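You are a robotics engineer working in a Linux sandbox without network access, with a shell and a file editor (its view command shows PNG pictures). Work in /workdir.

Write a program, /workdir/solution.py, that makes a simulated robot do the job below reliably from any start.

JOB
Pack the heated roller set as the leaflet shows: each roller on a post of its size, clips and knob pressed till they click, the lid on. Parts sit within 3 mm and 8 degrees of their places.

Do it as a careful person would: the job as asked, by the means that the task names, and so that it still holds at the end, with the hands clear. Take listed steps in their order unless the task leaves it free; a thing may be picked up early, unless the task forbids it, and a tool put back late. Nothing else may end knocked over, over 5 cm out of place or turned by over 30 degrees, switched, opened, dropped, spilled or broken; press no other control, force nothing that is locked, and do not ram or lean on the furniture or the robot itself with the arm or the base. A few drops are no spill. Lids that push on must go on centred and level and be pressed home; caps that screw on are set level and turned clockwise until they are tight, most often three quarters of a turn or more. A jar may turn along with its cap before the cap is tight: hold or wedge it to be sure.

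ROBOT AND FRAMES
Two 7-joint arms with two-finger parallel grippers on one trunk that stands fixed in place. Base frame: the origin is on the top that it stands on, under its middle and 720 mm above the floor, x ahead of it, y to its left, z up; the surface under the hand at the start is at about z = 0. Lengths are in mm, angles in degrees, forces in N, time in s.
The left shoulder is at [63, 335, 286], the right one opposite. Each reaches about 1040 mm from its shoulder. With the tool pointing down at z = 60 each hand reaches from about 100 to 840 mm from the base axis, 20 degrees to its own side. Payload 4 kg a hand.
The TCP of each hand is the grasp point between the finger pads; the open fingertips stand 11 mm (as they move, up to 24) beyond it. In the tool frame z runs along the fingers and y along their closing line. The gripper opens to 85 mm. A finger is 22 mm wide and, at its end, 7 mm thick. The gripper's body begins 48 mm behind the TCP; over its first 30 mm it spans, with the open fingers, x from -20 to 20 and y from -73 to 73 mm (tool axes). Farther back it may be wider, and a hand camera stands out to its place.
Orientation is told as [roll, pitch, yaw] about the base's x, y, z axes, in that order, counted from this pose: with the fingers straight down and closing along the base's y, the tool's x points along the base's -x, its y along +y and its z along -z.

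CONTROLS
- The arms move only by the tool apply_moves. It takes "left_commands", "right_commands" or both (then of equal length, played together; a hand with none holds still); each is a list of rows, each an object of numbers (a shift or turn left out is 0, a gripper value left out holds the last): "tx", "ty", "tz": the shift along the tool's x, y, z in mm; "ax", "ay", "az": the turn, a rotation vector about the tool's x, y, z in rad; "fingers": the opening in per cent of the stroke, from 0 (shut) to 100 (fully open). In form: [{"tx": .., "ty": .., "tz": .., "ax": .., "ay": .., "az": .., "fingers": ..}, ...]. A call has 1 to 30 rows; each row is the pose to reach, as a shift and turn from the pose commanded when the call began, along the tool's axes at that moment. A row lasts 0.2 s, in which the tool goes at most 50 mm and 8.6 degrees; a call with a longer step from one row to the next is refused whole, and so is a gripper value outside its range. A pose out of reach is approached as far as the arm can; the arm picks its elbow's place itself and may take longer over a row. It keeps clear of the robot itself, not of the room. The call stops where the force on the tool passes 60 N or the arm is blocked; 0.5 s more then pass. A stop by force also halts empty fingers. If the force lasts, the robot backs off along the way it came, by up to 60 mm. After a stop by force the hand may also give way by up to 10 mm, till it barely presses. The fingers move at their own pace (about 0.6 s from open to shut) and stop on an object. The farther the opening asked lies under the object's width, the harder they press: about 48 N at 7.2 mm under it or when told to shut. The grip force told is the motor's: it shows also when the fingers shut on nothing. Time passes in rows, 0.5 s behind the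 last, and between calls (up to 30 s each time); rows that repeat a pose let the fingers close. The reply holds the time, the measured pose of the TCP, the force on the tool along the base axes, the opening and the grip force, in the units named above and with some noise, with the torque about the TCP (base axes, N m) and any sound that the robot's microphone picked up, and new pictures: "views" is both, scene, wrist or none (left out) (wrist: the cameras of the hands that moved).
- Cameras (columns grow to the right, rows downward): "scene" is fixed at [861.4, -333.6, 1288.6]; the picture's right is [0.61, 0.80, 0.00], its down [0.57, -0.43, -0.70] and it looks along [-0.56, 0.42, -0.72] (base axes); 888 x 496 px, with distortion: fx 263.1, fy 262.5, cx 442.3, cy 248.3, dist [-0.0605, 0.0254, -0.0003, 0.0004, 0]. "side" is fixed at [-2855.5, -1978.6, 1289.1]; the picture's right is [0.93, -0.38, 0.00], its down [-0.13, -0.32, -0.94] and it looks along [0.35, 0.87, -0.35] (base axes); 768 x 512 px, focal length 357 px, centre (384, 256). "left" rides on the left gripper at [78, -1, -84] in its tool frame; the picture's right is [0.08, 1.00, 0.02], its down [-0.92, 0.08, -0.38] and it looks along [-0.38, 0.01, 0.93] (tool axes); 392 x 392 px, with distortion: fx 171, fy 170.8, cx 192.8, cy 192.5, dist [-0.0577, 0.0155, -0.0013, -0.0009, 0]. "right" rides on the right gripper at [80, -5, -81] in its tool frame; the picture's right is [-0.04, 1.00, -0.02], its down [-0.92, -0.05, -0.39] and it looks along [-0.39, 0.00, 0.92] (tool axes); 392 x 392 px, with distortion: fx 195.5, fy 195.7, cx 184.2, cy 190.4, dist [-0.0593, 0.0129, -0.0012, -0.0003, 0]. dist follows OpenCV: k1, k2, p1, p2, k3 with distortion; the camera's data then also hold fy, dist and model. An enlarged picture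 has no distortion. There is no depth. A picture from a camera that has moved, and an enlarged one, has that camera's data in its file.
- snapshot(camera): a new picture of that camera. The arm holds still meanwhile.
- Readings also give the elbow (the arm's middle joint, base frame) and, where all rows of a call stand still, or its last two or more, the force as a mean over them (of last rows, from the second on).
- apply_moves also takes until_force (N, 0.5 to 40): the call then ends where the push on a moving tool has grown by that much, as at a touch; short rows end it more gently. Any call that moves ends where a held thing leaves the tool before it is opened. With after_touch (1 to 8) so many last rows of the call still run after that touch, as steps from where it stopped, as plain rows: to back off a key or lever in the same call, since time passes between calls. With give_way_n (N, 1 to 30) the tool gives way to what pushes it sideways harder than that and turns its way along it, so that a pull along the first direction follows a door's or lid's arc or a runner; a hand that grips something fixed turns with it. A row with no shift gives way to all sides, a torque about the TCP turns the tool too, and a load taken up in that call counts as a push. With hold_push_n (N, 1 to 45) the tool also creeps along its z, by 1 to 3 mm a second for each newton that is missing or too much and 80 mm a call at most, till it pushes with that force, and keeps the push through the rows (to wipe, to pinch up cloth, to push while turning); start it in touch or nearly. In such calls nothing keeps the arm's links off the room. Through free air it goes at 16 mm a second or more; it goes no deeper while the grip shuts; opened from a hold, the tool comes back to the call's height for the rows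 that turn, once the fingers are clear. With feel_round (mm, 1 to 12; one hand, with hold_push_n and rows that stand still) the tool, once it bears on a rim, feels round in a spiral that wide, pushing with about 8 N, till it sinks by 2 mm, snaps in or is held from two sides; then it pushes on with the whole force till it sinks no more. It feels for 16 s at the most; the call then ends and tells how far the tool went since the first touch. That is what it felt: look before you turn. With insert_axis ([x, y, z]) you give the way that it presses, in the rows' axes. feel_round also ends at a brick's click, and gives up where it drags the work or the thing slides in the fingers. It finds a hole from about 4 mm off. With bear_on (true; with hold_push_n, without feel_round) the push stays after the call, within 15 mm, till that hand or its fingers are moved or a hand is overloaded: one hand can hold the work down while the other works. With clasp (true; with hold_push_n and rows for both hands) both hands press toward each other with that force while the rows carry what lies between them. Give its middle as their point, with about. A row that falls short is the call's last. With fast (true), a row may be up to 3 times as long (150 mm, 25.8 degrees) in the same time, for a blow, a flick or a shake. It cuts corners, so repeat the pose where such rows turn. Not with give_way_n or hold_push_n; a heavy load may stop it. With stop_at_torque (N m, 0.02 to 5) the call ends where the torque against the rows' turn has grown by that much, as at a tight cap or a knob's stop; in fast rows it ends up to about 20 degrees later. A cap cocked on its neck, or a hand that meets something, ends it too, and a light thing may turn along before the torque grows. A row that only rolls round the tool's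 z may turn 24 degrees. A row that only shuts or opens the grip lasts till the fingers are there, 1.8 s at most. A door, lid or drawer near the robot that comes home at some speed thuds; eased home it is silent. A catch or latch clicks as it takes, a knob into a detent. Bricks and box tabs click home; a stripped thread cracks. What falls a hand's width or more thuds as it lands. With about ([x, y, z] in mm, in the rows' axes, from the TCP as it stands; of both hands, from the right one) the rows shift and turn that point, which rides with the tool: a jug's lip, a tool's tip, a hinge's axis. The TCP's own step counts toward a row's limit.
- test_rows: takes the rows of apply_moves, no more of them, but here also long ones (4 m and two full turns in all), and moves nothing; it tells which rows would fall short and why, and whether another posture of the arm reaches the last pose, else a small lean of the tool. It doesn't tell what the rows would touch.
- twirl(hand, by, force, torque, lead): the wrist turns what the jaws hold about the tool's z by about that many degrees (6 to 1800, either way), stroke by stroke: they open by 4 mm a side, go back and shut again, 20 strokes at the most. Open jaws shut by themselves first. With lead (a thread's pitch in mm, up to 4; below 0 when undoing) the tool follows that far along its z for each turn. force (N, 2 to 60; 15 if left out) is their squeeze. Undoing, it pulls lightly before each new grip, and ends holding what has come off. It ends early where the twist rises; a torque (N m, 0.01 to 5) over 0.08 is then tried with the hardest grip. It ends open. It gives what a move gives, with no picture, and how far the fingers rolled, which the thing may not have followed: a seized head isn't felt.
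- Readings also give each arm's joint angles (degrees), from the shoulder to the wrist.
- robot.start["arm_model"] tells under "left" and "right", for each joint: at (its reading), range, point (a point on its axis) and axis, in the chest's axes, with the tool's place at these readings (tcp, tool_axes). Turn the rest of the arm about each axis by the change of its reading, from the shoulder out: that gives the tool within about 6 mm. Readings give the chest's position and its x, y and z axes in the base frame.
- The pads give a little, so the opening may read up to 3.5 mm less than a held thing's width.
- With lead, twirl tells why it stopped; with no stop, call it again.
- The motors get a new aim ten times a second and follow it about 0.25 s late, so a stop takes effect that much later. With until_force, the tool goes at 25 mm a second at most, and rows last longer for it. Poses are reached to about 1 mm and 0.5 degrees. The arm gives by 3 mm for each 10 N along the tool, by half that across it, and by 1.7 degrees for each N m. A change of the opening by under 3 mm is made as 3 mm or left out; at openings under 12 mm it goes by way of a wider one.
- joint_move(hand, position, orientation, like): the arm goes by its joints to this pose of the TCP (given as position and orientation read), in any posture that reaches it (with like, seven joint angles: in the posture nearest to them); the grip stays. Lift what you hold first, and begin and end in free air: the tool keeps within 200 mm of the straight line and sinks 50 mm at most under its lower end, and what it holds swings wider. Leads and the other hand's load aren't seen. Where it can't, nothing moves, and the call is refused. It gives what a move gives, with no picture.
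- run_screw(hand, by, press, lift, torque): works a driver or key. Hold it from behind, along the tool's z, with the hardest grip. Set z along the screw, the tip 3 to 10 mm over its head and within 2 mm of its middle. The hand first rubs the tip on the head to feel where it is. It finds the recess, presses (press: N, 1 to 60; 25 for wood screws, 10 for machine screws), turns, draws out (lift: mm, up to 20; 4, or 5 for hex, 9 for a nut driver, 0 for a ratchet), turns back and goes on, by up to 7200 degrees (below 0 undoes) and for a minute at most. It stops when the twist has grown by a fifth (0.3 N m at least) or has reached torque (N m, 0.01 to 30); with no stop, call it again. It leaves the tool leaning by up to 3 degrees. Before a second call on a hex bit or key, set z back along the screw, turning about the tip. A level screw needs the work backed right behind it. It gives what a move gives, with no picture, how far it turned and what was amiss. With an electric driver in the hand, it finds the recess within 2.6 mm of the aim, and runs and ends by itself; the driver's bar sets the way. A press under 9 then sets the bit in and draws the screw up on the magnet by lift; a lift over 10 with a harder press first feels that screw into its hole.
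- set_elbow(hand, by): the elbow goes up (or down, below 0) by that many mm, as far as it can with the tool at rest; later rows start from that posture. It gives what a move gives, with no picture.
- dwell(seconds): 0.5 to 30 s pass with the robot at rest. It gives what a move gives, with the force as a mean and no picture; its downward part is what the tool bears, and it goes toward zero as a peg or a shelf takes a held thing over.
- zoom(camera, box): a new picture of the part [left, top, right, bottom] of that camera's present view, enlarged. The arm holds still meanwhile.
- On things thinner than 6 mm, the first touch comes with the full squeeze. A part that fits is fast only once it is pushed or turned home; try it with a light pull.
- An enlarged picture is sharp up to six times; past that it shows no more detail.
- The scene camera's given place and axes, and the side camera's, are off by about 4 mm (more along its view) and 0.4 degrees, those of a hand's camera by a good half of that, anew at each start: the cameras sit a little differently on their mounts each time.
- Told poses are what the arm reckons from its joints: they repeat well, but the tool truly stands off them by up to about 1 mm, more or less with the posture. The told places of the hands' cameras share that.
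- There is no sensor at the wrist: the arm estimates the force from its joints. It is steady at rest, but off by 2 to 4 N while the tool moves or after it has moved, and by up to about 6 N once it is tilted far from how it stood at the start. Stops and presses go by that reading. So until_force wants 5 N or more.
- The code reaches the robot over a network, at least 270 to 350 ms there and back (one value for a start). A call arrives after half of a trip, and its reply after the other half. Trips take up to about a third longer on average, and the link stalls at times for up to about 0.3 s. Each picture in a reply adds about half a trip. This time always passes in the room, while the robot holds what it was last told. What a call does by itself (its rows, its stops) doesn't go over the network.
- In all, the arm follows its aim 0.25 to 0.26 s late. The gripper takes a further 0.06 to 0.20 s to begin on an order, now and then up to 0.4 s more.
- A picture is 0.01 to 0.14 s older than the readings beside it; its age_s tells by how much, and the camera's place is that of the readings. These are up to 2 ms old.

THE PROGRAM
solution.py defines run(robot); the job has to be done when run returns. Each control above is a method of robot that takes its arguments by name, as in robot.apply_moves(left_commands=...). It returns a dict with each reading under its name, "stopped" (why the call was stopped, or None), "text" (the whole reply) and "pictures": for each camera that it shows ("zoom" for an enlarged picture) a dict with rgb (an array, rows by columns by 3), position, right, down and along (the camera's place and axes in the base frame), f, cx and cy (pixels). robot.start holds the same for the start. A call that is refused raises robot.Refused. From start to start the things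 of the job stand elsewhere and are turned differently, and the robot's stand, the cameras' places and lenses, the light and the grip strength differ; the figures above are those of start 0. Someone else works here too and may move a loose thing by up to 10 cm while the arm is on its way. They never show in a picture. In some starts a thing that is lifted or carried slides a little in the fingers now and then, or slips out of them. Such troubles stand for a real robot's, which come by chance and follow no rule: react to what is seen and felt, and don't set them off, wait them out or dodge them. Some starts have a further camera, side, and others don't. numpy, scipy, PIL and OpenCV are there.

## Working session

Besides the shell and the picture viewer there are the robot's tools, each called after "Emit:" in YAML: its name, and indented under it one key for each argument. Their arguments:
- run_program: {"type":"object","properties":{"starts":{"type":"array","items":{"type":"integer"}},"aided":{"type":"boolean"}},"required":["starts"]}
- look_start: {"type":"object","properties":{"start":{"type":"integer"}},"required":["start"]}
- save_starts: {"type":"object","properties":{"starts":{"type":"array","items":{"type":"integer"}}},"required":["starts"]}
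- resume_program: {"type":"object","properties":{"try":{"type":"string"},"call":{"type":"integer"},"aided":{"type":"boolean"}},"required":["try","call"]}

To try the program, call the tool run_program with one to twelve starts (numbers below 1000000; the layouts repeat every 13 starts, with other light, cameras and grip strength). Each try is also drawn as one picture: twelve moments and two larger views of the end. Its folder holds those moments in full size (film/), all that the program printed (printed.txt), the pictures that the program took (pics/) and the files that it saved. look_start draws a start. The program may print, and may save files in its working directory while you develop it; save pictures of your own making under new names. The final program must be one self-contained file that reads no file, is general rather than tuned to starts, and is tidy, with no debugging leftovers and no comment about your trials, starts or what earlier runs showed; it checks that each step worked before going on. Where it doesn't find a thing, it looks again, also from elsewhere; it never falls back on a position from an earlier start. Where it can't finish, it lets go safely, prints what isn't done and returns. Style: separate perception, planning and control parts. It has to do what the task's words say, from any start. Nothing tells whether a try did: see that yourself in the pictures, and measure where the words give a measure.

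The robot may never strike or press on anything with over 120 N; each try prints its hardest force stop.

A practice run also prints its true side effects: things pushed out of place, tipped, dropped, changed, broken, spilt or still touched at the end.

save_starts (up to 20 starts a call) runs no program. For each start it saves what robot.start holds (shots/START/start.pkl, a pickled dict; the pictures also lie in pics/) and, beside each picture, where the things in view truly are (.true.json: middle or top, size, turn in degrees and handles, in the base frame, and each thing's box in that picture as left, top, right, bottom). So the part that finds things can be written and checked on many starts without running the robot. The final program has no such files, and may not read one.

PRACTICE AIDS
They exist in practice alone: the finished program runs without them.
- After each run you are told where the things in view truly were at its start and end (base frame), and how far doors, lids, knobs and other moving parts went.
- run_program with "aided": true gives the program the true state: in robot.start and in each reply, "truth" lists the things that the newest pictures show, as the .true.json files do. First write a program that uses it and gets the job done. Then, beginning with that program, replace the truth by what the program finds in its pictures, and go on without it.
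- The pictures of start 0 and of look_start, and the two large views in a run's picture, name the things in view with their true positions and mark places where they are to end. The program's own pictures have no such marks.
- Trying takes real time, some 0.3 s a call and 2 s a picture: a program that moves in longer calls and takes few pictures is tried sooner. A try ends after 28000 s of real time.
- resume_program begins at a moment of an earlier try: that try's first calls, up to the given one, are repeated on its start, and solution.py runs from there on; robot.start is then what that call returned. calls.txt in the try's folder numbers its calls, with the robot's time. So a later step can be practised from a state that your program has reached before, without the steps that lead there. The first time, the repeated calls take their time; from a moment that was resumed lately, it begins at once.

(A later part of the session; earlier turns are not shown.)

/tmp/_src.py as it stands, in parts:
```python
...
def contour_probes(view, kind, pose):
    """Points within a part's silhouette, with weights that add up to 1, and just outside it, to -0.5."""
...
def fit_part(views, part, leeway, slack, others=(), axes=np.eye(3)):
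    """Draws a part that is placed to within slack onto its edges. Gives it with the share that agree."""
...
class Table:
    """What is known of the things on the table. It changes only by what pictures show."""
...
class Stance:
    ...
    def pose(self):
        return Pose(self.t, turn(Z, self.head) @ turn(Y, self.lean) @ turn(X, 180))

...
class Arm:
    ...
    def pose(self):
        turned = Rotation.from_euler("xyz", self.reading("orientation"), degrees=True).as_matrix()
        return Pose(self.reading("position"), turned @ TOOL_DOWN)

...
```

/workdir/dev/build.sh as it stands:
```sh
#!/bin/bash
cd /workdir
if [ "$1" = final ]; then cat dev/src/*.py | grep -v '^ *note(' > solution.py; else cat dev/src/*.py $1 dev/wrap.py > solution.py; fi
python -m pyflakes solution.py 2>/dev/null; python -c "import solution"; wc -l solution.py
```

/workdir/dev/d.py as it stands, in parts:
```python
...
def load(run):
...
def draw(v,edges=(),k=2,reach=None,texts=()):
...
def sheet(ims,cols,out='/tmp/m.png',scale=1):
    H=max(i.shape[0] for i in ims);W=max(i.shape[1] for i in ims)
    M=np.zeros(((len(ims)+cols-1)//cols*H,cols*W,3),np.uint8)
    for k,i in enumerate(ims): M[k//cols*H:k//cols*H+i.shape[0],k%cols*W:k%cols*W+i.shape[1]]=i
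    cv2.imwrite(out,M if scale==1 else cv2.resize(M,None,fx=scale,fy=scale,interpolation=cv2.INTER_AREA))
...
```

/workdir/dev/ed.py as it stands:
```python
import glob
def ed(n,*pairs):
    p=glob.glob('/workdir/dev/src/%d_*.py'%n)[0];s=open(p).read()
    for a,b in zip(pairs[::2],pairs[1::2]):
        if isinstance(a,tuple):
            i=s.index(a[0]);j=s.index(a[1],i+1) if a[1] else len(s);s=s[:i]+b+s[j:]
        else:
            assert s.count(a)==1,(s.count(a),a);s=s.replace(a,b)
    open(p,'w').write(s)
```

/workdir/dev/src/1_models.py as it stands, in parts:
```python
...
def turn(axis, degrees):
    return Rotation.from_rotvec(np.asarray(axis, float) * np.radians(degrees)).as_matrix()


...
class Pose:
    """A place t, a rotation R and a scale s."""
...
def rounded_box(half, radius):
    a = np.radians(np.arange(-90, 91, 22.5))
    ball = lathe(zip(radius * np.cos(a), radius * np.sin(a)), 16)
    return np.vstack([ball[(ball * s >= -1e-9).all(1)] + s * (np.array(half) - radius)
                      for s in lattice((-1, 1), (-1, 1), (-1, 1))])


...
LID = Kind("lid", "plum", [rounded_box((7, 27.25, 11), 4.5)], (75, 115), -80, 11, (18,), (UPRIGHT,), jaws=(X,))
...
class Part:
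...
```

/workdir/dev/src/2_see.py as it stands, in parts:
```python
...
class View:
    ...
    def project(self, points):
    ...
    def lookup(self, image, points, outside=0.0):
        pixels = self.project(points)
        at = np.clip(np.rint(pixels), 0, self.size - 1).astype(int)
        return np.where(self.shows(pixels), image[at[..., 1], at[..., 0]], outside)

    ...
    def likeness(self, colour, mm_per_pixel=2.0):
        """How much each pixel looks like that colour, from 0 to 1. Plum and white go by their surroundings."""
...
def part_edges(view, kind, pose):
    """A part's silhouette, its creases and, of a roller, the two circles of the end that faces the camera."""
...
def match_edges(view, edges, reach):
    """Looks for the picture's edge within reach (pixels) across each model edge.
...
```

```bash
cd /workdir && cat > dev/t13.py <<'EOF'
exec(open('/workdir/dev/d.py').read())
L,V,M=load('009_start11')
T=Table(Pose(np.array([301.88,132.34,46.07]),turn(Z,-1.716)))
ims=[]
for i in (146,175,259):
    v=V[i];p=Part(LID,Pose(np.array([367,-277,90.]),turn(Z,-3)))
    im=v.likeness('plum',2.0);pts,w=contour_probes(v,LID,p.pose);q,qq=fit_part([v],p,(3,3,2,0,0,8),3.5);print(v.lookup(im,pts)@w,q.pose.t,qq)
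    print(match_edges(v,part_edges(v,LID,q.pose),2.5)[1])
    c=392*8-v.project(p.pose.t)*8;c=c.astype(int)
    ims.append(draw(v,[part_edges(v,LID,q.pose)],8)[c[1]-150:c[1]+150,c[0]-280:c[0]+280])
    ims.append(cv2.resize(np.dstack([im*255]*3).astype(np.uint8)[::-1,::-1],None,fx=8,fy=8)[c[1]-150:c[1]+150,c[0]-280:c[0]+280])
sheet(ims,2)
EOF
python dev/t13.py
```

```text
0.9717173357307911 [ 366.98 -276.45   94.15] 0.5666666666666667
[-0.4  -0.43 -0.44 -0.38 -0.17  2.16  2.01  1.73 -0.75 -0.63 -0.83 -1.22 -1.38 -1.38 -1.31 -1.21 -1.13 -1.08 -1.23 -1.4  -1.46 -1.5  -1.53 -1.51 -1.4  -1.23 -1.14 -1.13 -1.16 -1.2  -1.25 -1.3  -1.36
 -1.42 -1.46 -1.51 -1.56 -1.6  -1.6  -1.58 -1.55 -1.6  -1.66 -1.63 -1.51 -1.38 -1.33 -1.33 -1.34 -1.37 -1.41 -1.46 -1.49 -1.52 -1.55 -1.55 -1.47 -1.36 -1.03 -0.73 -0.64 -0.52 -0.39 -0.3  -0.31 -0.33
 -0.28 -0.16 -0.12 -0.13 -0.21 -0.24 -0.23 -0.18 -0.06 -0.13 -0.    0.04  0.11  0.06  0.04  0.05  0.07  0.07  0.06  0.06  0.04 -0.01 -0.08 -0.13 -0.1  -0.07 -0.08 -0.14 -0.09  0.02  0.1   0.06  0.03
  0.04  0.07  0.1   0.1   0.12  0.18  0.18  0.14  0.04 -0.02 -0.01 -0.05 -0.1  -0.16 -0.17 -0.16 -0.12 -0.22 -0.44 -0.54 -0.5 ]
0.9258269130066037 [ 366.25 -275.79   95.82] 0.7083333333333334
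[-0.36 -0.28 -0.26 -0.24 -0.13 -0.11 -0.08 -0.08 -0.13 -0.15 -0.25 -0.38 -0.35 -0.31 -0.22 -0.16 -0.08  0.02 -0.09 -0.18 -0.21 -0.18 -0.12 -0.1  -0.14 -0.22 -0.31 -0.4  -0.47 -0.52 -0.57 -0.65 -0.73
 -0.77 -0.79 -0.82 -0.88 -0.94 -1.01 -1.07 -1.08 -1.04 -0.95 -0.88 -0.82 -0.81 -0.81 -0.84 -0.9  -0.98 -1.06 -1.15 -1.21 -1.27 -1.3  -1.36 -1.27 -1.12 -0.65 -0.28 -0.21 -0.28 -0.35 -0.4  -0.38 -0.18
 -0.1  -0.04 -0.1  -0.18 -0.27 -0.34 -0.22 -0.1   0.15  0.16  0.28  0.29  0.3   0.26  0.19  0.11  0.03 -0.04 -0.1  -0.17 -0.25 -0.31 -0.35 -0.38 -0.37 -0.41 -0.43 -0.41 -0.25 -0.2  -0.22 -0.33 -0.39
 -0.42 -0.45 -0.52 -0.62 -0.71 -0.75 -0.76 -0.79 -0.86 -0.98 -1.   -0.92 -0.93 -1.09 -1.32 -1.4  -1.28 -1.13 -0.99 -0.96 -0.7 ]
0.9589068025769665 [ 367.2  -276.24   93.81] 0.5916666666666667
[-0.51 -0.45 -0.27 -0.07 -0.09 -0.25 -0.39 -0.54 -0.69 -0.72 -0.92 -1.22 -1.28 -1.23 -1.16 -1.11 -1.07 -1.1  -1.16 -1.28 -1.37 -1.41 -1.42 -1.42 -1.44 -1.48 -1.5  -1.42 -1.31 -1.19 -1.16 -1.17 -1.2
 -1.25 -1.32 -1.39 -1.44 -1.48 -1.54 -1.6  -1.65 -1.65 -1.64 -1.62 -1.64 -1.65 -1.6  -1.5  -1.43 -1.44 -1.47 -1.5  -1.5  -1.52 -1.55 -1.65 -1.61 -1.45 -1.04 -0.7  -0.62 -0.62 -0.63 -0.51 -0.32 -0.22
 -0.25 -0.17 -0.15 -0.15 -0.22 -0.24 -0.19 -0.11  0.04  0.02  0.12  0.11  0.1   0.07  0.06  0.05  0.05  0.05  0.04  0.01 -0.04 -0.1  -0.14 -0.16 -0.17 -0.16 -0.12 -0.    0.07  0.07  0.03  0.02  0.03
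  0.01 -0.04 -0.07 -0.02  0.05  0.07  0.01 -0.02  0.04  0.06  0.04  0.02  0.07  0.08  0.01 -0.12 -0.2  -0.33 -0.54 -0.6  -0.61]
```

View /tmp/m.png

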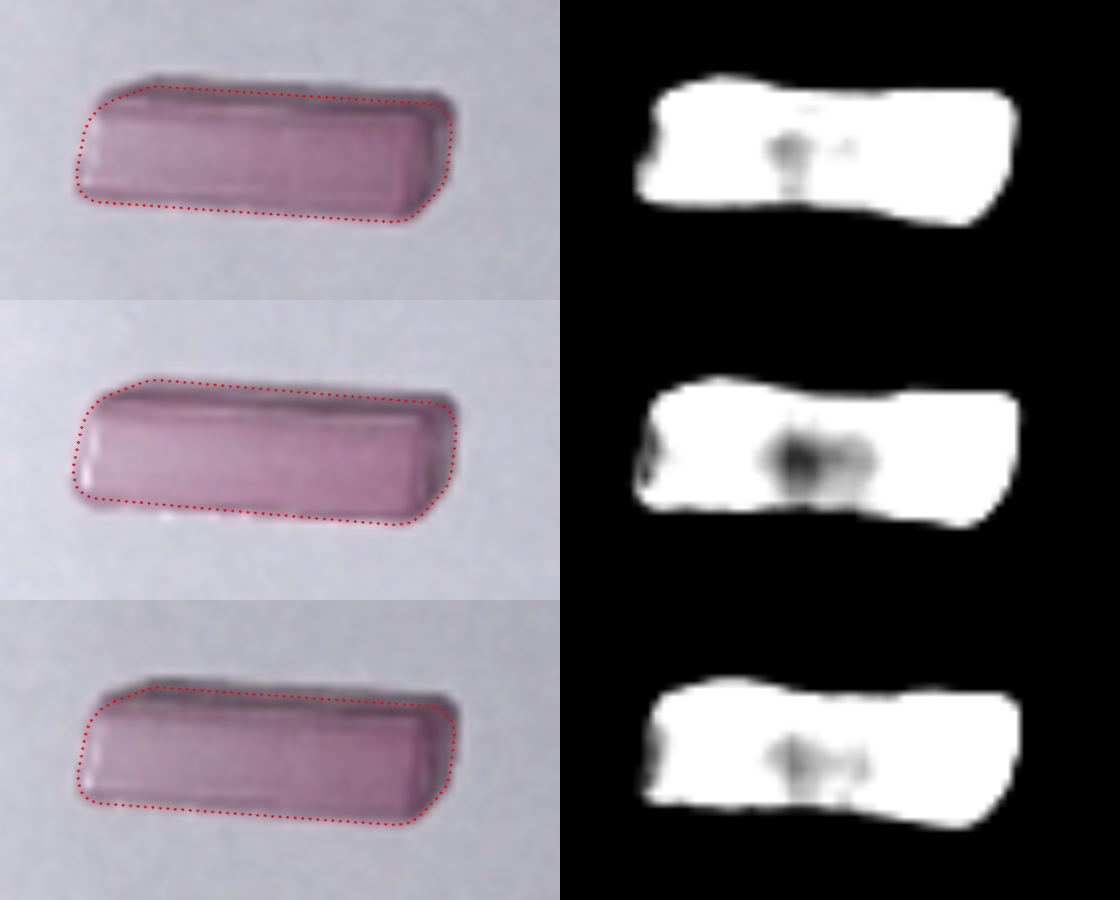

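```bash
cd /workdir/dev && python - <<'EOF'
from ed import ed
ed(1,'rounded_box((7, 27.25, 11), 4.5)','rounded_box((7.5, 27.5, 11), 3.3)')
ed(3,'if quality > (0.45 if kind.bore else 0.6) and merit > best[0]:','if quality > 0.45 and (kind.bore or score + quality > 1.3) and merit > best[0]:')
EOF
cd ..; python dev/t12.py | tail -n +17; dev/build.sh
```

```text
146 kn cl cl cl cl li 0.4
148 cl 0.2
175 kn cl cl cl li 0.3
177 cl 0.1
234 cl 0.1
259 kn li 0.3
264 ju ju ju ju la la la sm sm 0.7
266 ju ju la la sm sm 0.2
[0.48 0.14 0.15] 0.121935769385907 0 0.8803418803418803
[0.15 0.21 0.33] 5.12337487514821 5 0.9572649572649573
[-0.43  0.53 -0.3 ] 0.025921915226348534 0 0.9734513274336283
[ 0.16 -0.    0.17] 0.2955857214269903 1 0.8938053097345132
[0.22 0.27 0.33] 0.4915936666801966 1 0.8842975206611571
[-0.34  0.1   0.71] 0.34740314403668904 1 0.9416666666666667
[ 259.8  -374.03   17.14] [ 366.64 -276.54   92.29] [ 411.64 -211.1    90.47] 0.502974271774292
Grasp(stance=Stance(t=array([ 261.58, -378.91,   38.25]), head=np.float64(-70.0), lean=16), width=np.float64(28.3729694895799), merit=np.float64(8.324638161612988))
[302.04 132.22  46.1 ] 0.8033240997229917 ju ju ju ju la la la la sm sm sm sm
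[302.73 132.59  46.45] 0.7793296089385475 kn cl cl cl cl li
[307.85 184.42  42.21] 0.7833333333333333 ju ju ju ju la la la la sm sm sm sm
[308.27 184.15  42.61] 0.8338278931750742 kn cl cl cl cl li
[303.52 131.85  43.28] 0.7875354107648725 ju ju ju ju la la la la sm sm sm sm
[303.68 131.6   43.45] 0.773109243697479 kn cl cl cl cl li
1484 solution.py
```

Emit:
run_program:
  starts: [11,2,5]
  aided: true

```text
start 11: the program ran to its end; ended at 883 s after 490 calls; force stops 0; side effects: none; picture: runs/011_start11/film.png
truly, at the start (base frame, mm): jumbo heated roller middle [245.0, 410.0, 40.0], turned 116.0 degrees; jumbo heated roller middle [286.0, 317.0, 40.0], turned -67.0 degrees; jumbo heated roller middle [385.0, 406.0, 40.0], turned 71.0 degrees; jumbo heated roller middle [432.0, 424.0, 40.0], turned 80.0 degrees; large heated roller middle [236.0, 320.0, 40.0], turned 118.0 degrees; large heated roller middle [329.0, 419.0, 40.0], turned 40.0 degrees; large heated roller middle [362.0, 322.0, 40.0], turned -152.0 degrees; large heated roller middle [429.0, 322.0, 40.0], turned 5.0 degrees; small heated roller middle [229.0, 360.0, 40.0], turned 81.0 degrees; small heated roller middle [326.0, 353.0, 40.0], turned 139.0 degrees; small heated roller middle [361.0, 366.0, 40.0], turned 107.0 degrees; small heated roller middle [426.0, 362.0, 40.0], turned -101.0 degrees; roller set lid middle [367.0, -277.0, 55.0], turned 87.0 degrees; butterfly clip middle [252.0, -176.0, 32.0], turned -92.0 degrees; butterfly clip middle [250.0, -225.0, 32.0], turned -92.0 degrees; butterfly clip middle [249.0, -274.0, 32.0], turned -93.0 degrees
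truly, at the end (base frame, mm): jumbo heated roller middle [343.0, 193.0, 76.0], turned 46.0 degrees; jumbo heated roller middle [331.0, 138.0, 76.0], turned -46.0 degrees; jumbo heated roller middle [320.0, 83.0, 76.0], turned 71.0 degrees; large heated roller middle [294.0, 203.0, 76.0], turned 158.0 degrees; large heated roller middle [261.0, 38.0, 76.0], turned 31.0 degrees; large heated roller middle [272.0, 93.0, 76.0], turned -121.0 degrees; large heated roller middle [282.0, 148.0, 76.0], turned 55.0 degrees; small heated roller middle [216.0, 46.0, 95.0], turned 91.0 degrees; small heated roller middle [234.0, 34.0, 60.0], turned 171.0 degrees; small heated roller middle [212.0, 93.0, 61.0], turned -157.0 degrees; small heated roller middle [245.0, 102.0, 56.0], turned 172.0 degrees; roller set lid middle [323.0, 104.0, 110.0], turned 90.0 degrees; butterfly clip middle [200.0, 236.0, 68.0], turned -101.0 degrees; butterfly clip middle [191.0, 192.0, 68.0], turned -101.0 degrees; butterfly clip middle [182.0, 148.0, 97.0], turned -101.0 degrees; butterfly clip middle [182.0, 149.0, 68.0], turned 79.0 degrees
 2.93  0.57] 0.984 | vs truth [0.87 0.65 1.35] 88.0 0
#405  
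   #407 731s stopped in row 4 (right hand): the force on the tool changed by as much as was asked; the commanded pose now lies on the row's line, as far along as the tool got
#407 felt [ 0.25 -0.6  11.43] [-0.4 -2.7  0.8]
#407 ease 1.1 [ 412.9 -210.3  121.2]
#409 ===== knob 0 733.8
#411 survey kn li
#415 take knob [ 260.01 -373.79   18.83] [ 0.27 -0.23  3.32] 0.0 0.675 grasp -70.0 16 6.385
#417 felt [-0.18  0.57 -0.24] [-0.9  0.4  1.7]
#418 gripped -0.673 34.5 [-0.7  0.6  1.9]
#420 held [-0.09 -0.05 -0.23] [ 0.11 -1.64 -0.05] 0.974
#421 base [ 0.11 -0.29  0.49] -0.085 0.681
#423 held [-0.37 -0.44  0.03] [ 0.08 -0.2  -0.04] 0.974
#423 place 40.0 14.515 [194.18  38.32  53.55] False
   #424 762s stopped in row 11 (right hand): the force on the tool changed by as much as was asked; the commanded pose now lies on the row's line, as far along as the tool got
#424 felt [0.53 0.2  4.81] [-0.7 -0.7  4.6]
#425 pressed 25 False [0.93 0.6  3.31] [-1.3 -3.6 23.8]
   #426 767s heard: snap
#426 pressed 35 True [ 1.73  0.8  -3.29] [-0.1 -4.2 31.6]
#426 ease 28.4 [198.6  41.4  71.5]
#427 ease 4.1 [198.5  41.4  71.5]
#428 ease -0.5 [198.5  41.4  71.5]
#431 seated? knob [ 0.38 -0.03  2.63] 0.933 0.702
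SETBACK the knob does not sit in its place
#433 ===== knob 0 776.1
#435 survey li
#438 survey li
#440 survey li
#442 survey li
#445 survey li
#447 survey li
SETBACK no loose knob is to be seen
#449 ===== lid 0 805.1
#451 survey li
#455 take lid [ 412.34 -213.69   90.74] [-0.05  0.07 -0.54] -0.896 0.525 grasp 89.062 0 13.879 | vs truth [0.34 0.31 1.24] 89.0 0
#457 felt [-0.24  0.29 -0.51] [ 0.1 -1.   1.8]
#458 gripped 1.0 42.5 [-0.4 -0.2  1.8]
   #459 821s stopped in row 5 (right hand): the held thing left the tool; the commanded pose is now the measured one
SETBACK stopped in row 5 (right hand): the held thing left the tool; the commanded pose is now the measured one
#461 ===== lid 0 823.1
#463 survey 
#466 survey 
#468 survey 
#470 survey 
#473 survey li
#477 take lid [ 408.15 -213.83   90.77] [-0.1   0.08 -0.57] -0.988 0.55 grasp 88.856 0 13.881 | vs truth [0.15 0.17 1.27] 89.0 0
#479 felt [-0.45 -0.17 -0.23] [ 0.  -1.5  1.3]
#480 gripped 1.0 42.8 [-0.8  0.5  2.8]
#482 held [ 1.2  -0.59  0.55] [-0.07 -0.31 -0.2 ] 0.794 | vs truth [-0.38  2.96  3.82] 88.0 3
#483 base [ 0.31  0.62 -0.02] 0.396 0.16
#483 BASE NOT TRACKED
SETBACK the right hand did not arrive
#486 ===== lid 0 873.5
SETBACK the right hand did not arrive

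start 2: the program ran to its end; ended at 513 s after 302 calls; force stops 0; side effects: hr clip3 is still touched; picture: runs/011_start2/film.png
truly, at the start (base frame, mm): jumbo heated roller middle [217.0, 439.0, 35.0], turned 169.0 degrees; jumbo heated roller middle [297.0, 357.0, 35.0], turned -168.0 degrees; jumbo heated roller middle [320.0, 465.0, 35.0], turned 168.0 degrees; jumbo heated roller middle [374.0, 475.0, 35.0], turned 32.0 degrees; large heated roller middle [218.0, 345.0, 35.0], turned -12.0 degrees; large heated roller middle [268.0, 440.0, 35.0], turned 163.0 degrees; large heated roller middle [353.0, 353.0, 35.0], turned 125.0 degrees; large heated roller middle [396.0, 345.0, 35.0], turned 154.0 degrees; small heated roller middle [200.0, 398.0, 35.0], turned 42.0 degrees; small heated roller middle [299.0, 413.0, 35.0], turned -164.0 degrees; small heated roller middle [335.0, 421.0, 35.0], turned -151.0 degrees; small heated roller middle [384.0, 407.0, 35.0], turned 143.0 degrees; roller set lid middle [428.0, -197.0, 51.0], turned 98.0 degrees; butterfly clip middle [278.0, -122.0, 22.0], turned 109.0 degrees; butterfly clip middle [309.0, -164.0, 26.0], turned 97.0 degrees; butterfly clip middle [300.0, -216.0, 22.0], turned 103.0 degrees
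truly, at the end (base frame, mm): jumbo heated roller middle [341.0, 274.0, 71.0], turned 99.0 degrees; jumbo heated roller middle [348.0, 218.0, 71.0], turned 166.0 degrees; jumbo heated roller middle [355.0, 163.0, 71.0], turned 160.0 degrees; jumbo heated roller middle [362.0, 107.0, 71.0], turned 31.0 degrees; large heated roller middle [292.0, 268.0, 71.0], turned -12.0 degrees; large heated roller middle [299.0, 212.0, 71.0], turned 163.0 degrees; large heated roller middle [307.0, 157.0, 71.0], turned 95.0 degrees; large heated roller middle [312.0, 101.0, 71.0], turned 155.0 degrees; small heated roller middle [249.0, 262.0, 71.0], turned 52.0 degrees; small heated roller middle [256.0, 207.0, 71.0], turned -161.0 degrees; small heated roller middle [269.0, 95.0, 71.0], turned -155.0 degrees; small heated roller middle [262.0, 151.0, 71.0], turned 143.0 degrees; roller set lid middle [428.0, -197.0, 51.0], turned 98.0 degrees; butterfly clip middle [278.0, -122.0, 22.0], turned 109.0 degrees; butterfly clip middle [193.0, 269.0, 64.0], turned 97.0 degrees; butterfly clip middle [183.0, 268.0, 110.0], turned 97.0 degrees
 asked; the commanded pose now lies on the row's line, as far along as the tool got
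#276 felt [ 0.12  1.09 30.91] [-1.2 -0.2  1.6]
#277 pressed 25 False [ 0.12  2.59 29.51] [-3.7 -7.4 24.9]
#278 pressed 35 False [ 0.82  2.99 29.11] [-3.8 -9.9 34.9]
#279 pressed 45 False [ 2.22  3.29 26.41] [ -2.8 -13.5  44.6]
#279 ease 35.6 [196.2 272.1 119.2]
#280 ease 15.2 [196.1 271.9 119.3]
#281 ease 6.2 [196.1 271.8 119.3]
#282 ease 3.1 [196.1 271.7 119.3]
#285 seated? clip [-1.5   0.16 -3.11] 0.751 0.976
SETBACK the clip does not sit in its place
#287 ===== clip 0 486.2
#289 survey kn cl cl li
#293 take clip [ 299.89 -216.36   22.37] [-0.07  0.16 -0.79] 12.832 0.927 grasp 12.777 0 15.762 | vs truth [-0.11 -0.36  0.37] 103.0 0
#295 felt [-0.09  0.06  0.19] [ 0.2 -1.5  0.1]
#296 gripped -0.1 35.8 [ 0.1 -1.5  0.3]
#298 held [-0.17 -0.58 -1.9 ] [ 0.02 -0.37  0.09] 0.974 | vs truth [0.06 0.14 0.87] 97.0 0
#299 base [-0.26 -0.22 -0.04] -0.161 0.93
   #300 509s heard: pop
SETBACK the right hand did not arrive
   #301 512s heard: snap
Traceback (most recent call last):
  File "solution.py", line 1438, in pack
    self.pack_one(kind, index)
    ~~~~~~~~~~~~~^^^^^^^^^^^^^
  File "solution.py", line 1425, in pack_one
    self.insert(kind, self.bring(held, width, index))
                      ~~~~~~~~~~^^^^^^^^^^^^^^^^^^^^
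  File "solution.py", line 1370, in bring
    arm.move(stance.shifted((ENTRY_HEIGHT[kind] + 6) * Z), pace=15.0)
    ~~~~~~~~^^^^^^^^^^^^^^^^^^^^^^^^^^^^^^^^^^^^^^^^^^^^^^^^^^^^^^^^^
  File "solution.py", line 1142, in move
    raise Setback(stopped or f"the {self.name} hand did not arrive")
<run_path>.Setback: the right hand did not arrive

During handling of the above exception, another exception occurred:

Traceback (most recent call last):
  File "solution.py", line 1482, in run
    try: _run(_Proxy(robot))
         ~~~~^^^^^^^^^^^^^^^
  File "solution.py", line 1447, in run
    packer.pack()
    ~~~~~~~~~~~^^
  File "solution.py", line 1442, in pack
    self.rise()
    ~~~~~~~~~^^
  File "solution.py", line 1212, in rise
    self.arm.move(self.arm.stance.at_height(max(self.arm.pose.t[2], self.table.base.t[2] + CARRY_HEIGHT + 28)),
    ~~~~~~~~~~~~~^^^^^^^^^^^^^^^^^^^^^^^^^^^^^^^^^^^^^^^^^^^^^^^^^^^^^^^^^^^^^^^^^^^^^^^^^^^^^^^^^^^^^^^^^^^^^^
  File "solution.py", line 1142, in move
    raise Setback(stopped or f"the {self.name} hand did not arrive")
<run_path>.Setback: the right hand did not arrive

start 5: the program ran to its end; ended at 559 s after 309 calls; force stops 0; side effects: none; picture: runs/011_start5/film.png
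truly, at the start (base frame, mm): jumbo heated roller middle [270.0, 441.0, 40.0], turned 107.0 degrees; jumbo heated roller middle [361.0, 341.0, 40.0], turned -16.0 degrees; jumbo heated roller middle [393.0, 451.0, 40.0], turned 137.0 degrees; jumbo heated roller middle [463.0, 443.0, 40.0], turned 134.0 degrees; large heated roller middle [286.0, 351.0, 40.0], turned -176.0 degrees; large heated roller middle [344.0, 452.0, 40.0], turned 122.0 degrees; large heated roller middle [433.0, 343.0, 40.0], turned -22.0 degrees; large heated roller middle [487.0, 333.0, 40.0], turned -173.0 degrees; small heated roller middle [311.0, 394.0, 40.0], turned 34.0 degrees; small heated roller middle [376.0, 391.0, 40.0], turned -136.0 degrees; small heated roller middle [422.0, 389.0, 40.0], turned 153.0 degrees; small heated roller middle [459.0, 391.0, 40.0], turned -87.0 degrees; roller set lid middle [477.0, -221.0, 56.0], turned 94.0 degrees; butterfly clip middle [356.0, -135.0, 31.0], turned 94.0 degrees; butterfly clip middle [359.0, -183.0, 31.0], turned 93.0 degrees; butterfly clip middle [340.0, -226.0, 27.0], turned 90.0 degrees
truly, at the end (base frame, mm): jumbo heated roller middle [412.0, 257.0, 76.0], turned 65.0 degrees; jumbo heated roller middle [421.0, 144.0, 76.0], turned -55.0 degrees; jumbo heated roller middle [425.0, 88.0, 76.0], turned 137.0 degrees; jumbo heated roller middle [417.0, 201.0, 76.0], turned 84.0 degrees; large heated roller middle [362.0, 252.0, 76.0], turned -177.0 degrees; large heated roller middle [375.0, 85.0, 76.0], turned 121.0 degrees; large heated roller middle [371.0, 141.0, 76.0], turned -3.0 degrees; large heated roller middle [367.0, 197.0, 76.0], turned -133.0 degrees; small heated roller middle [331.0, 81.0, 76.0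], turned 32.0 degrees; small heated roller middle [323.0, 193.0, 76.0], turned -136.0 degrees; small heated roller middle [327.0, 137.0, 76.0], turned 155.0 degrees; small heated roller middle [318.0, 249.0, 76.0], turned -86.0 degrees; roller set lid middle [477.0, -221.0, 56.0], turned 94.0 degrees; butterfly clip middle [264.0, 260.0, 97.0], turned 94.0 degrees; butterfly clip middle [266.0, 261.0, 125.0], turned 94.0 degrees; butterfly clip middle [340.0, -226.0, 27.0], turned 90.0 degrees
on the tool changed by as much as was asked; the commanded pose now lies on the row's line, as far along as the tool got
#284 felt [-0.15  0.72 32.15] [0.3 1.1 2.5]
#285 pressed 25 False [-0.45  1.12 30.25] [-0.9 -6.7 26.2]
#286 pressed 35 False [-0.45  1.42 30.05] [ -1.9 -10.   35. ]
#287 pressed 45 False [-0.35  1.62 29.75] [ -2.8 -12.8  44.3]
#287 ease 26.2 [263.6 260.3 126.9]
#288 ease 12.7 [263.9 260.4 127. ]
#289 ease 4.9 [263.9 260.3 127. ]
#290 ease 2.2 [263.9 260.4 127. ]
SETBACK the right hand did not arrive
#294 ===== clip 0 532.0
#296 survey kn cl cl li
#300 take clip [ 359.54 -182.05   31.39] [-0.01 -0.05 -1.29] 3.196 0.972 grasp 3.214 0 14.741 | vs truth [0.54 0.95 0.39] 93.0 0
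#302 felt [-0.04 -0.55 -0.32] [-1.6 -0.6 -0.1]
#303 gripped 0.1 32.5 [-1.6 -0.7  0.2]
#305 held [-0.27 -0.37  1.  ] [ 0.06  0.07 -0.1 ] 0.905 | vs truth [ 0.08  1.09 -0.71] 95.0 0
#306 base [0.19 0.31 0.18] -0.009 0.958
   #307 555s heard: pop
SETBACK the right hand did not arrive
   #308 557s heard: snap
   #309 558s heard: pop
Traceback (most recent call last):
  File "solution.py", line 1438, in pack
    self.pack_one(kind, index)
    ~~~~~~~~~~~~~^^^^^^^^^^^^^
  File "solution.py", line 1425, in pack_one
    self.insert(kind, self.bring(held, width, index))
                      ~~~~~~~~~~^^^^^^^^^^^^^^^^^^^^
  File "solution.py", line 1370, in bring
    arm.move(stance.shifted((ENTRY_HEIGHT[kind] + 6) * Z), pace=15.0)
    ~~~~~~~~^^^^^^^^^^^^^^^^^^^^^^^^^^^^^^^^^^^^^^^^^^^^^^^^^^^^^^^^^
  File "solution.py", line 1142, in move
    raise Setback(stopped or f"the {self.name} hand did not arrive")
<run_path>.Setback: the right hand did not arrive

During handling of the above exception, another exception occurred:

Traceback (most recent call last):
  File "solution.py", line 1482, in run
    try: _run(_Proxy(robot))
         ~~~~^^^^^^^^^^^^^^^
  File "solution.py", line 1447, in run
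    packer.pack()
    ~~~~~~~~~~~^^
  File "solution.py", line 1442, in pack
    self.rise()
    ~~~~~~~~~^^
  File "solution.py", line 1212, in rise
    self.arm.move(self.arm.stance.at_height(max(self.arm.pose.t[2], self.table.base.t[2] + CARRY_HEIGHT + 28)),
    ~~~~~~~~~~~~~^^^^^^^^^^^^^^^^^^^^^^^^^^^^^^^^^^^^^^^^^^^^^^^^^^^^^^^^^^^^^^^^^^^^^^^^^^^^^^^^^^^^^^^^^^^^^^
  File "solution.py", line 1142, in move
    raise Setback(stopped or f"the {self.name} hand did not arrive")
<run_path>.Setback: the right hand did not arrive
```

```bash
cd /workdir && for s in 11 2 5; do echo == $s; grep -E "SETBACK|left the tool|heard|NOT|aside|seated\? (clip|knob)" runs/011_start$s/printed.txt | cut -c1-110 | head -32; done; grep -n -B14 -A8 -m1 SETBACK runs/011_start11/printed.txt | cut -c1-200;  grep -n -B14 -m1 SETBACK runs/011_start5/printed.txt | cut -c1-200
```

```text
== 11
   #137 258s stopped in row 5 (left hand): the held thing left the tool; the commanded pose is now the measure
SETBACK stopped in row 5 (left hand): the held thing left the tool; the commanded pose is now the measured one
SETBACK the large roller has moved
SETBACK the left hand fell short of its aim
SETBACK the left hand fell short of its aim
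SETBACK the left hand fell short of its aim
SETBACK the left hand fell short of its aim
SETBACK no loose small roller is to be seen
SETBACK no loose small roller is to be seen
   #286 524s heard: snap
#292 seated? clip [0.18 1.22 1.45] 0.971 0.974
   #309 562s heard: snap
#314 seated? clip [-0.02  0.72  1.88] 0.983 0.79
   #331 600s heard: snap
#336 seated? clip [0.41 0.65 2.42] 0.943 0.528
SETBACK the clip does not sit in its place
#361 seated? clip [-1.62  0.62 -0.39] 0.657 0.675
SETBACK no loose clip is to be seen
SETBACK no loose clip is to be seen
#395 aside lid [ 366.52 -276.68   92.22] [ 412.62 -210.71   90.54]
   #426 767s heard: snap
#431 seated? knob [ 0.38 -0.03  2.63] 0.933 0.702
SETBACK the knob does not sit in its place
SETBACK no loose knob is to be seen
   #459 821s stopped in row 5 (right hand): the held thing left the tool; the commanded pose is now the measur
SETBACK stopped in row 5 (right hand): the held thing left the tool; the commanded pose is now the measured on
#483 BASE NOT TRACKED
SETBACK the right hand did not arrive
SETBACK the right hand did not arrive
== 2
   #254 437s heard: snap
#259 seated? clip [0.38 0.47 2.53] 0.972 0.976
SETBACK the clip does not sit in its place
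#285 seated? clip [-1.5   0.16 -3.11] 0.751 0.976
SETBACK the clip does not sit in its place
   #300 509s heard: pop
SETBACK the right hand did not arrive
   #301 512s heard: snap
== 5
SETBACK the jumbo roller has moved
   #262 482s heard: snap
#267 seated? clip [0.59 0.64 2.48] 0.972 0.976
SETBACK the clip does not sit in its place
SETBACK the right hand did not arrive
   #307 555s heard: pop
SETBACK the right hand did not arrive
   #308 557s heard: snap
   #309 558s heard: pop
69-#118 gripped -2.271 42.1 [ 0.4 -0.3  1.6]
70-#120 held [ 0.35 -0.31 -0.06] [-0.61  0.27  0.01] 0.881 | vs truth [-0.9   0.76 -0.23] -113.0 1
71-#121 base [-0.03  0.6   0.  ] -0.042 0.863
72-#123 held [-0.32 -0.71 -0.14] [-0.05 -0.18  0.  ] 0.873 | vs truth [-0.99  0.08 -0.2 ] -113.0 1
73-#123 place 0.0 0.415 [296.08 104.59  76.18] False
74-#124 felt [-0.01  0.16 -0.02] [-1.8 -0.4  1.3]
75-#124 ease 0.4 [296.6 104.9 104.9]
76-#127 seated? large roller [-0.07  0.25 -1.3 ] 0.735 0.925
77-#127 ===== large roller 2 241.1
78-#129 survey la la sm sm sm sm
79-#133 take large roller [429.14 322.38  39.43] [ 0.01  0.02 -0.41] -0.0 0.79 grasp -50.0 0 15.4 | vs truth [ 0.14  0.38 -0.57] 5.0 0
80-#135 felt [0.06 0.22 0.36] [-2.9 -0.6 -0.3]
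81-#136 gripped -0.271 35.8 [-3.1 -0.7 -0.2]
82-   #137 258s stopped in row 5 (left hand): the held thing left the tool; the commanded pose is now the measured one
83:SETBACK stopped in row 5 (left hand): the held thing left the tool; the commanded pose is now the measured one
84-#139 ===== large roller 2 260.5
85-#141 survey la la sm sm sm sm
86-#145 take large roller [428.33 322.61  39.31] [-0.02 -0.02 -0.61] 0.0 0.42 grasp -50.0 0 15.4 | vs truth [-0.67  0.61 -0.69] 13.0 0
87-SETBACK the large roller has moved
88-#147 ===== large roller 2 272.6
89-#149 survey la la sm sm sm sm
90-#153 take large roller [428.35 322.65  39.35] [-0.01 -0.01 -0.64] -0.0 0.65 grasp -50.0 0 15.4 | vs truth [-0.65  0.65 -0.65] 13.0 0
91-#155 felt [ 0.05 -0.25  0.14] [-0.2  1.4 -0.2]
30-#57 survey ju ju la la la la sm sm sm sm
31-#61 take jumbo roller [464.01 443.68  40.44] [ 0.01 -0.01  0.2 ] -0.0 0.51 grasp 20.0 0 15.4 | vs truth [1.01 0.68 0.44] 134.0 0
32-#63 felt [ 0.69 -0.18 -0.84] [-3.7  0.8  0.9]
33-#64 gripped -2.464 28.5 [-3.8  0.9  0.9]
34-#66 held [-0.59 -0.88  0.61] [-0.07  0.08 -0.  ] 0.886 | vs truth [0.44 0.03 0.03] 84.0 0
35-#67 base [0.1  0.24 0.15] -0.029 0.942
36-#69 held [ 0.61 -0.27 -0.28] [0.11 0.09 0.  ] 0.886 | vs truth [ 0.72 -0.19 -0.1 ] 84.0 0
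37-#69 place -30.0 -0.129 [416.43 200.41  76.53] False
38-#70 felt [-0.01 -0.24  0.76] [-1.   0.4  4. ]
39-#70 ease 3.4 [417.7 199.4 105.2]
40-#73 seated? jumbo roller [ 0.69  0.51 -0.73] 0.825 0.935
41-#73 ===== jumbo roller 3 154.8
42-#75 survey ju la la la la sm sm sm sm
43-#79 take jumbo roller [270.47 442.05  40.05] [-0.    0.   -0.07] -0.0 0.105 grasp 0.0 8 14.68
44:SETBACK the jumbo roller has moved
```

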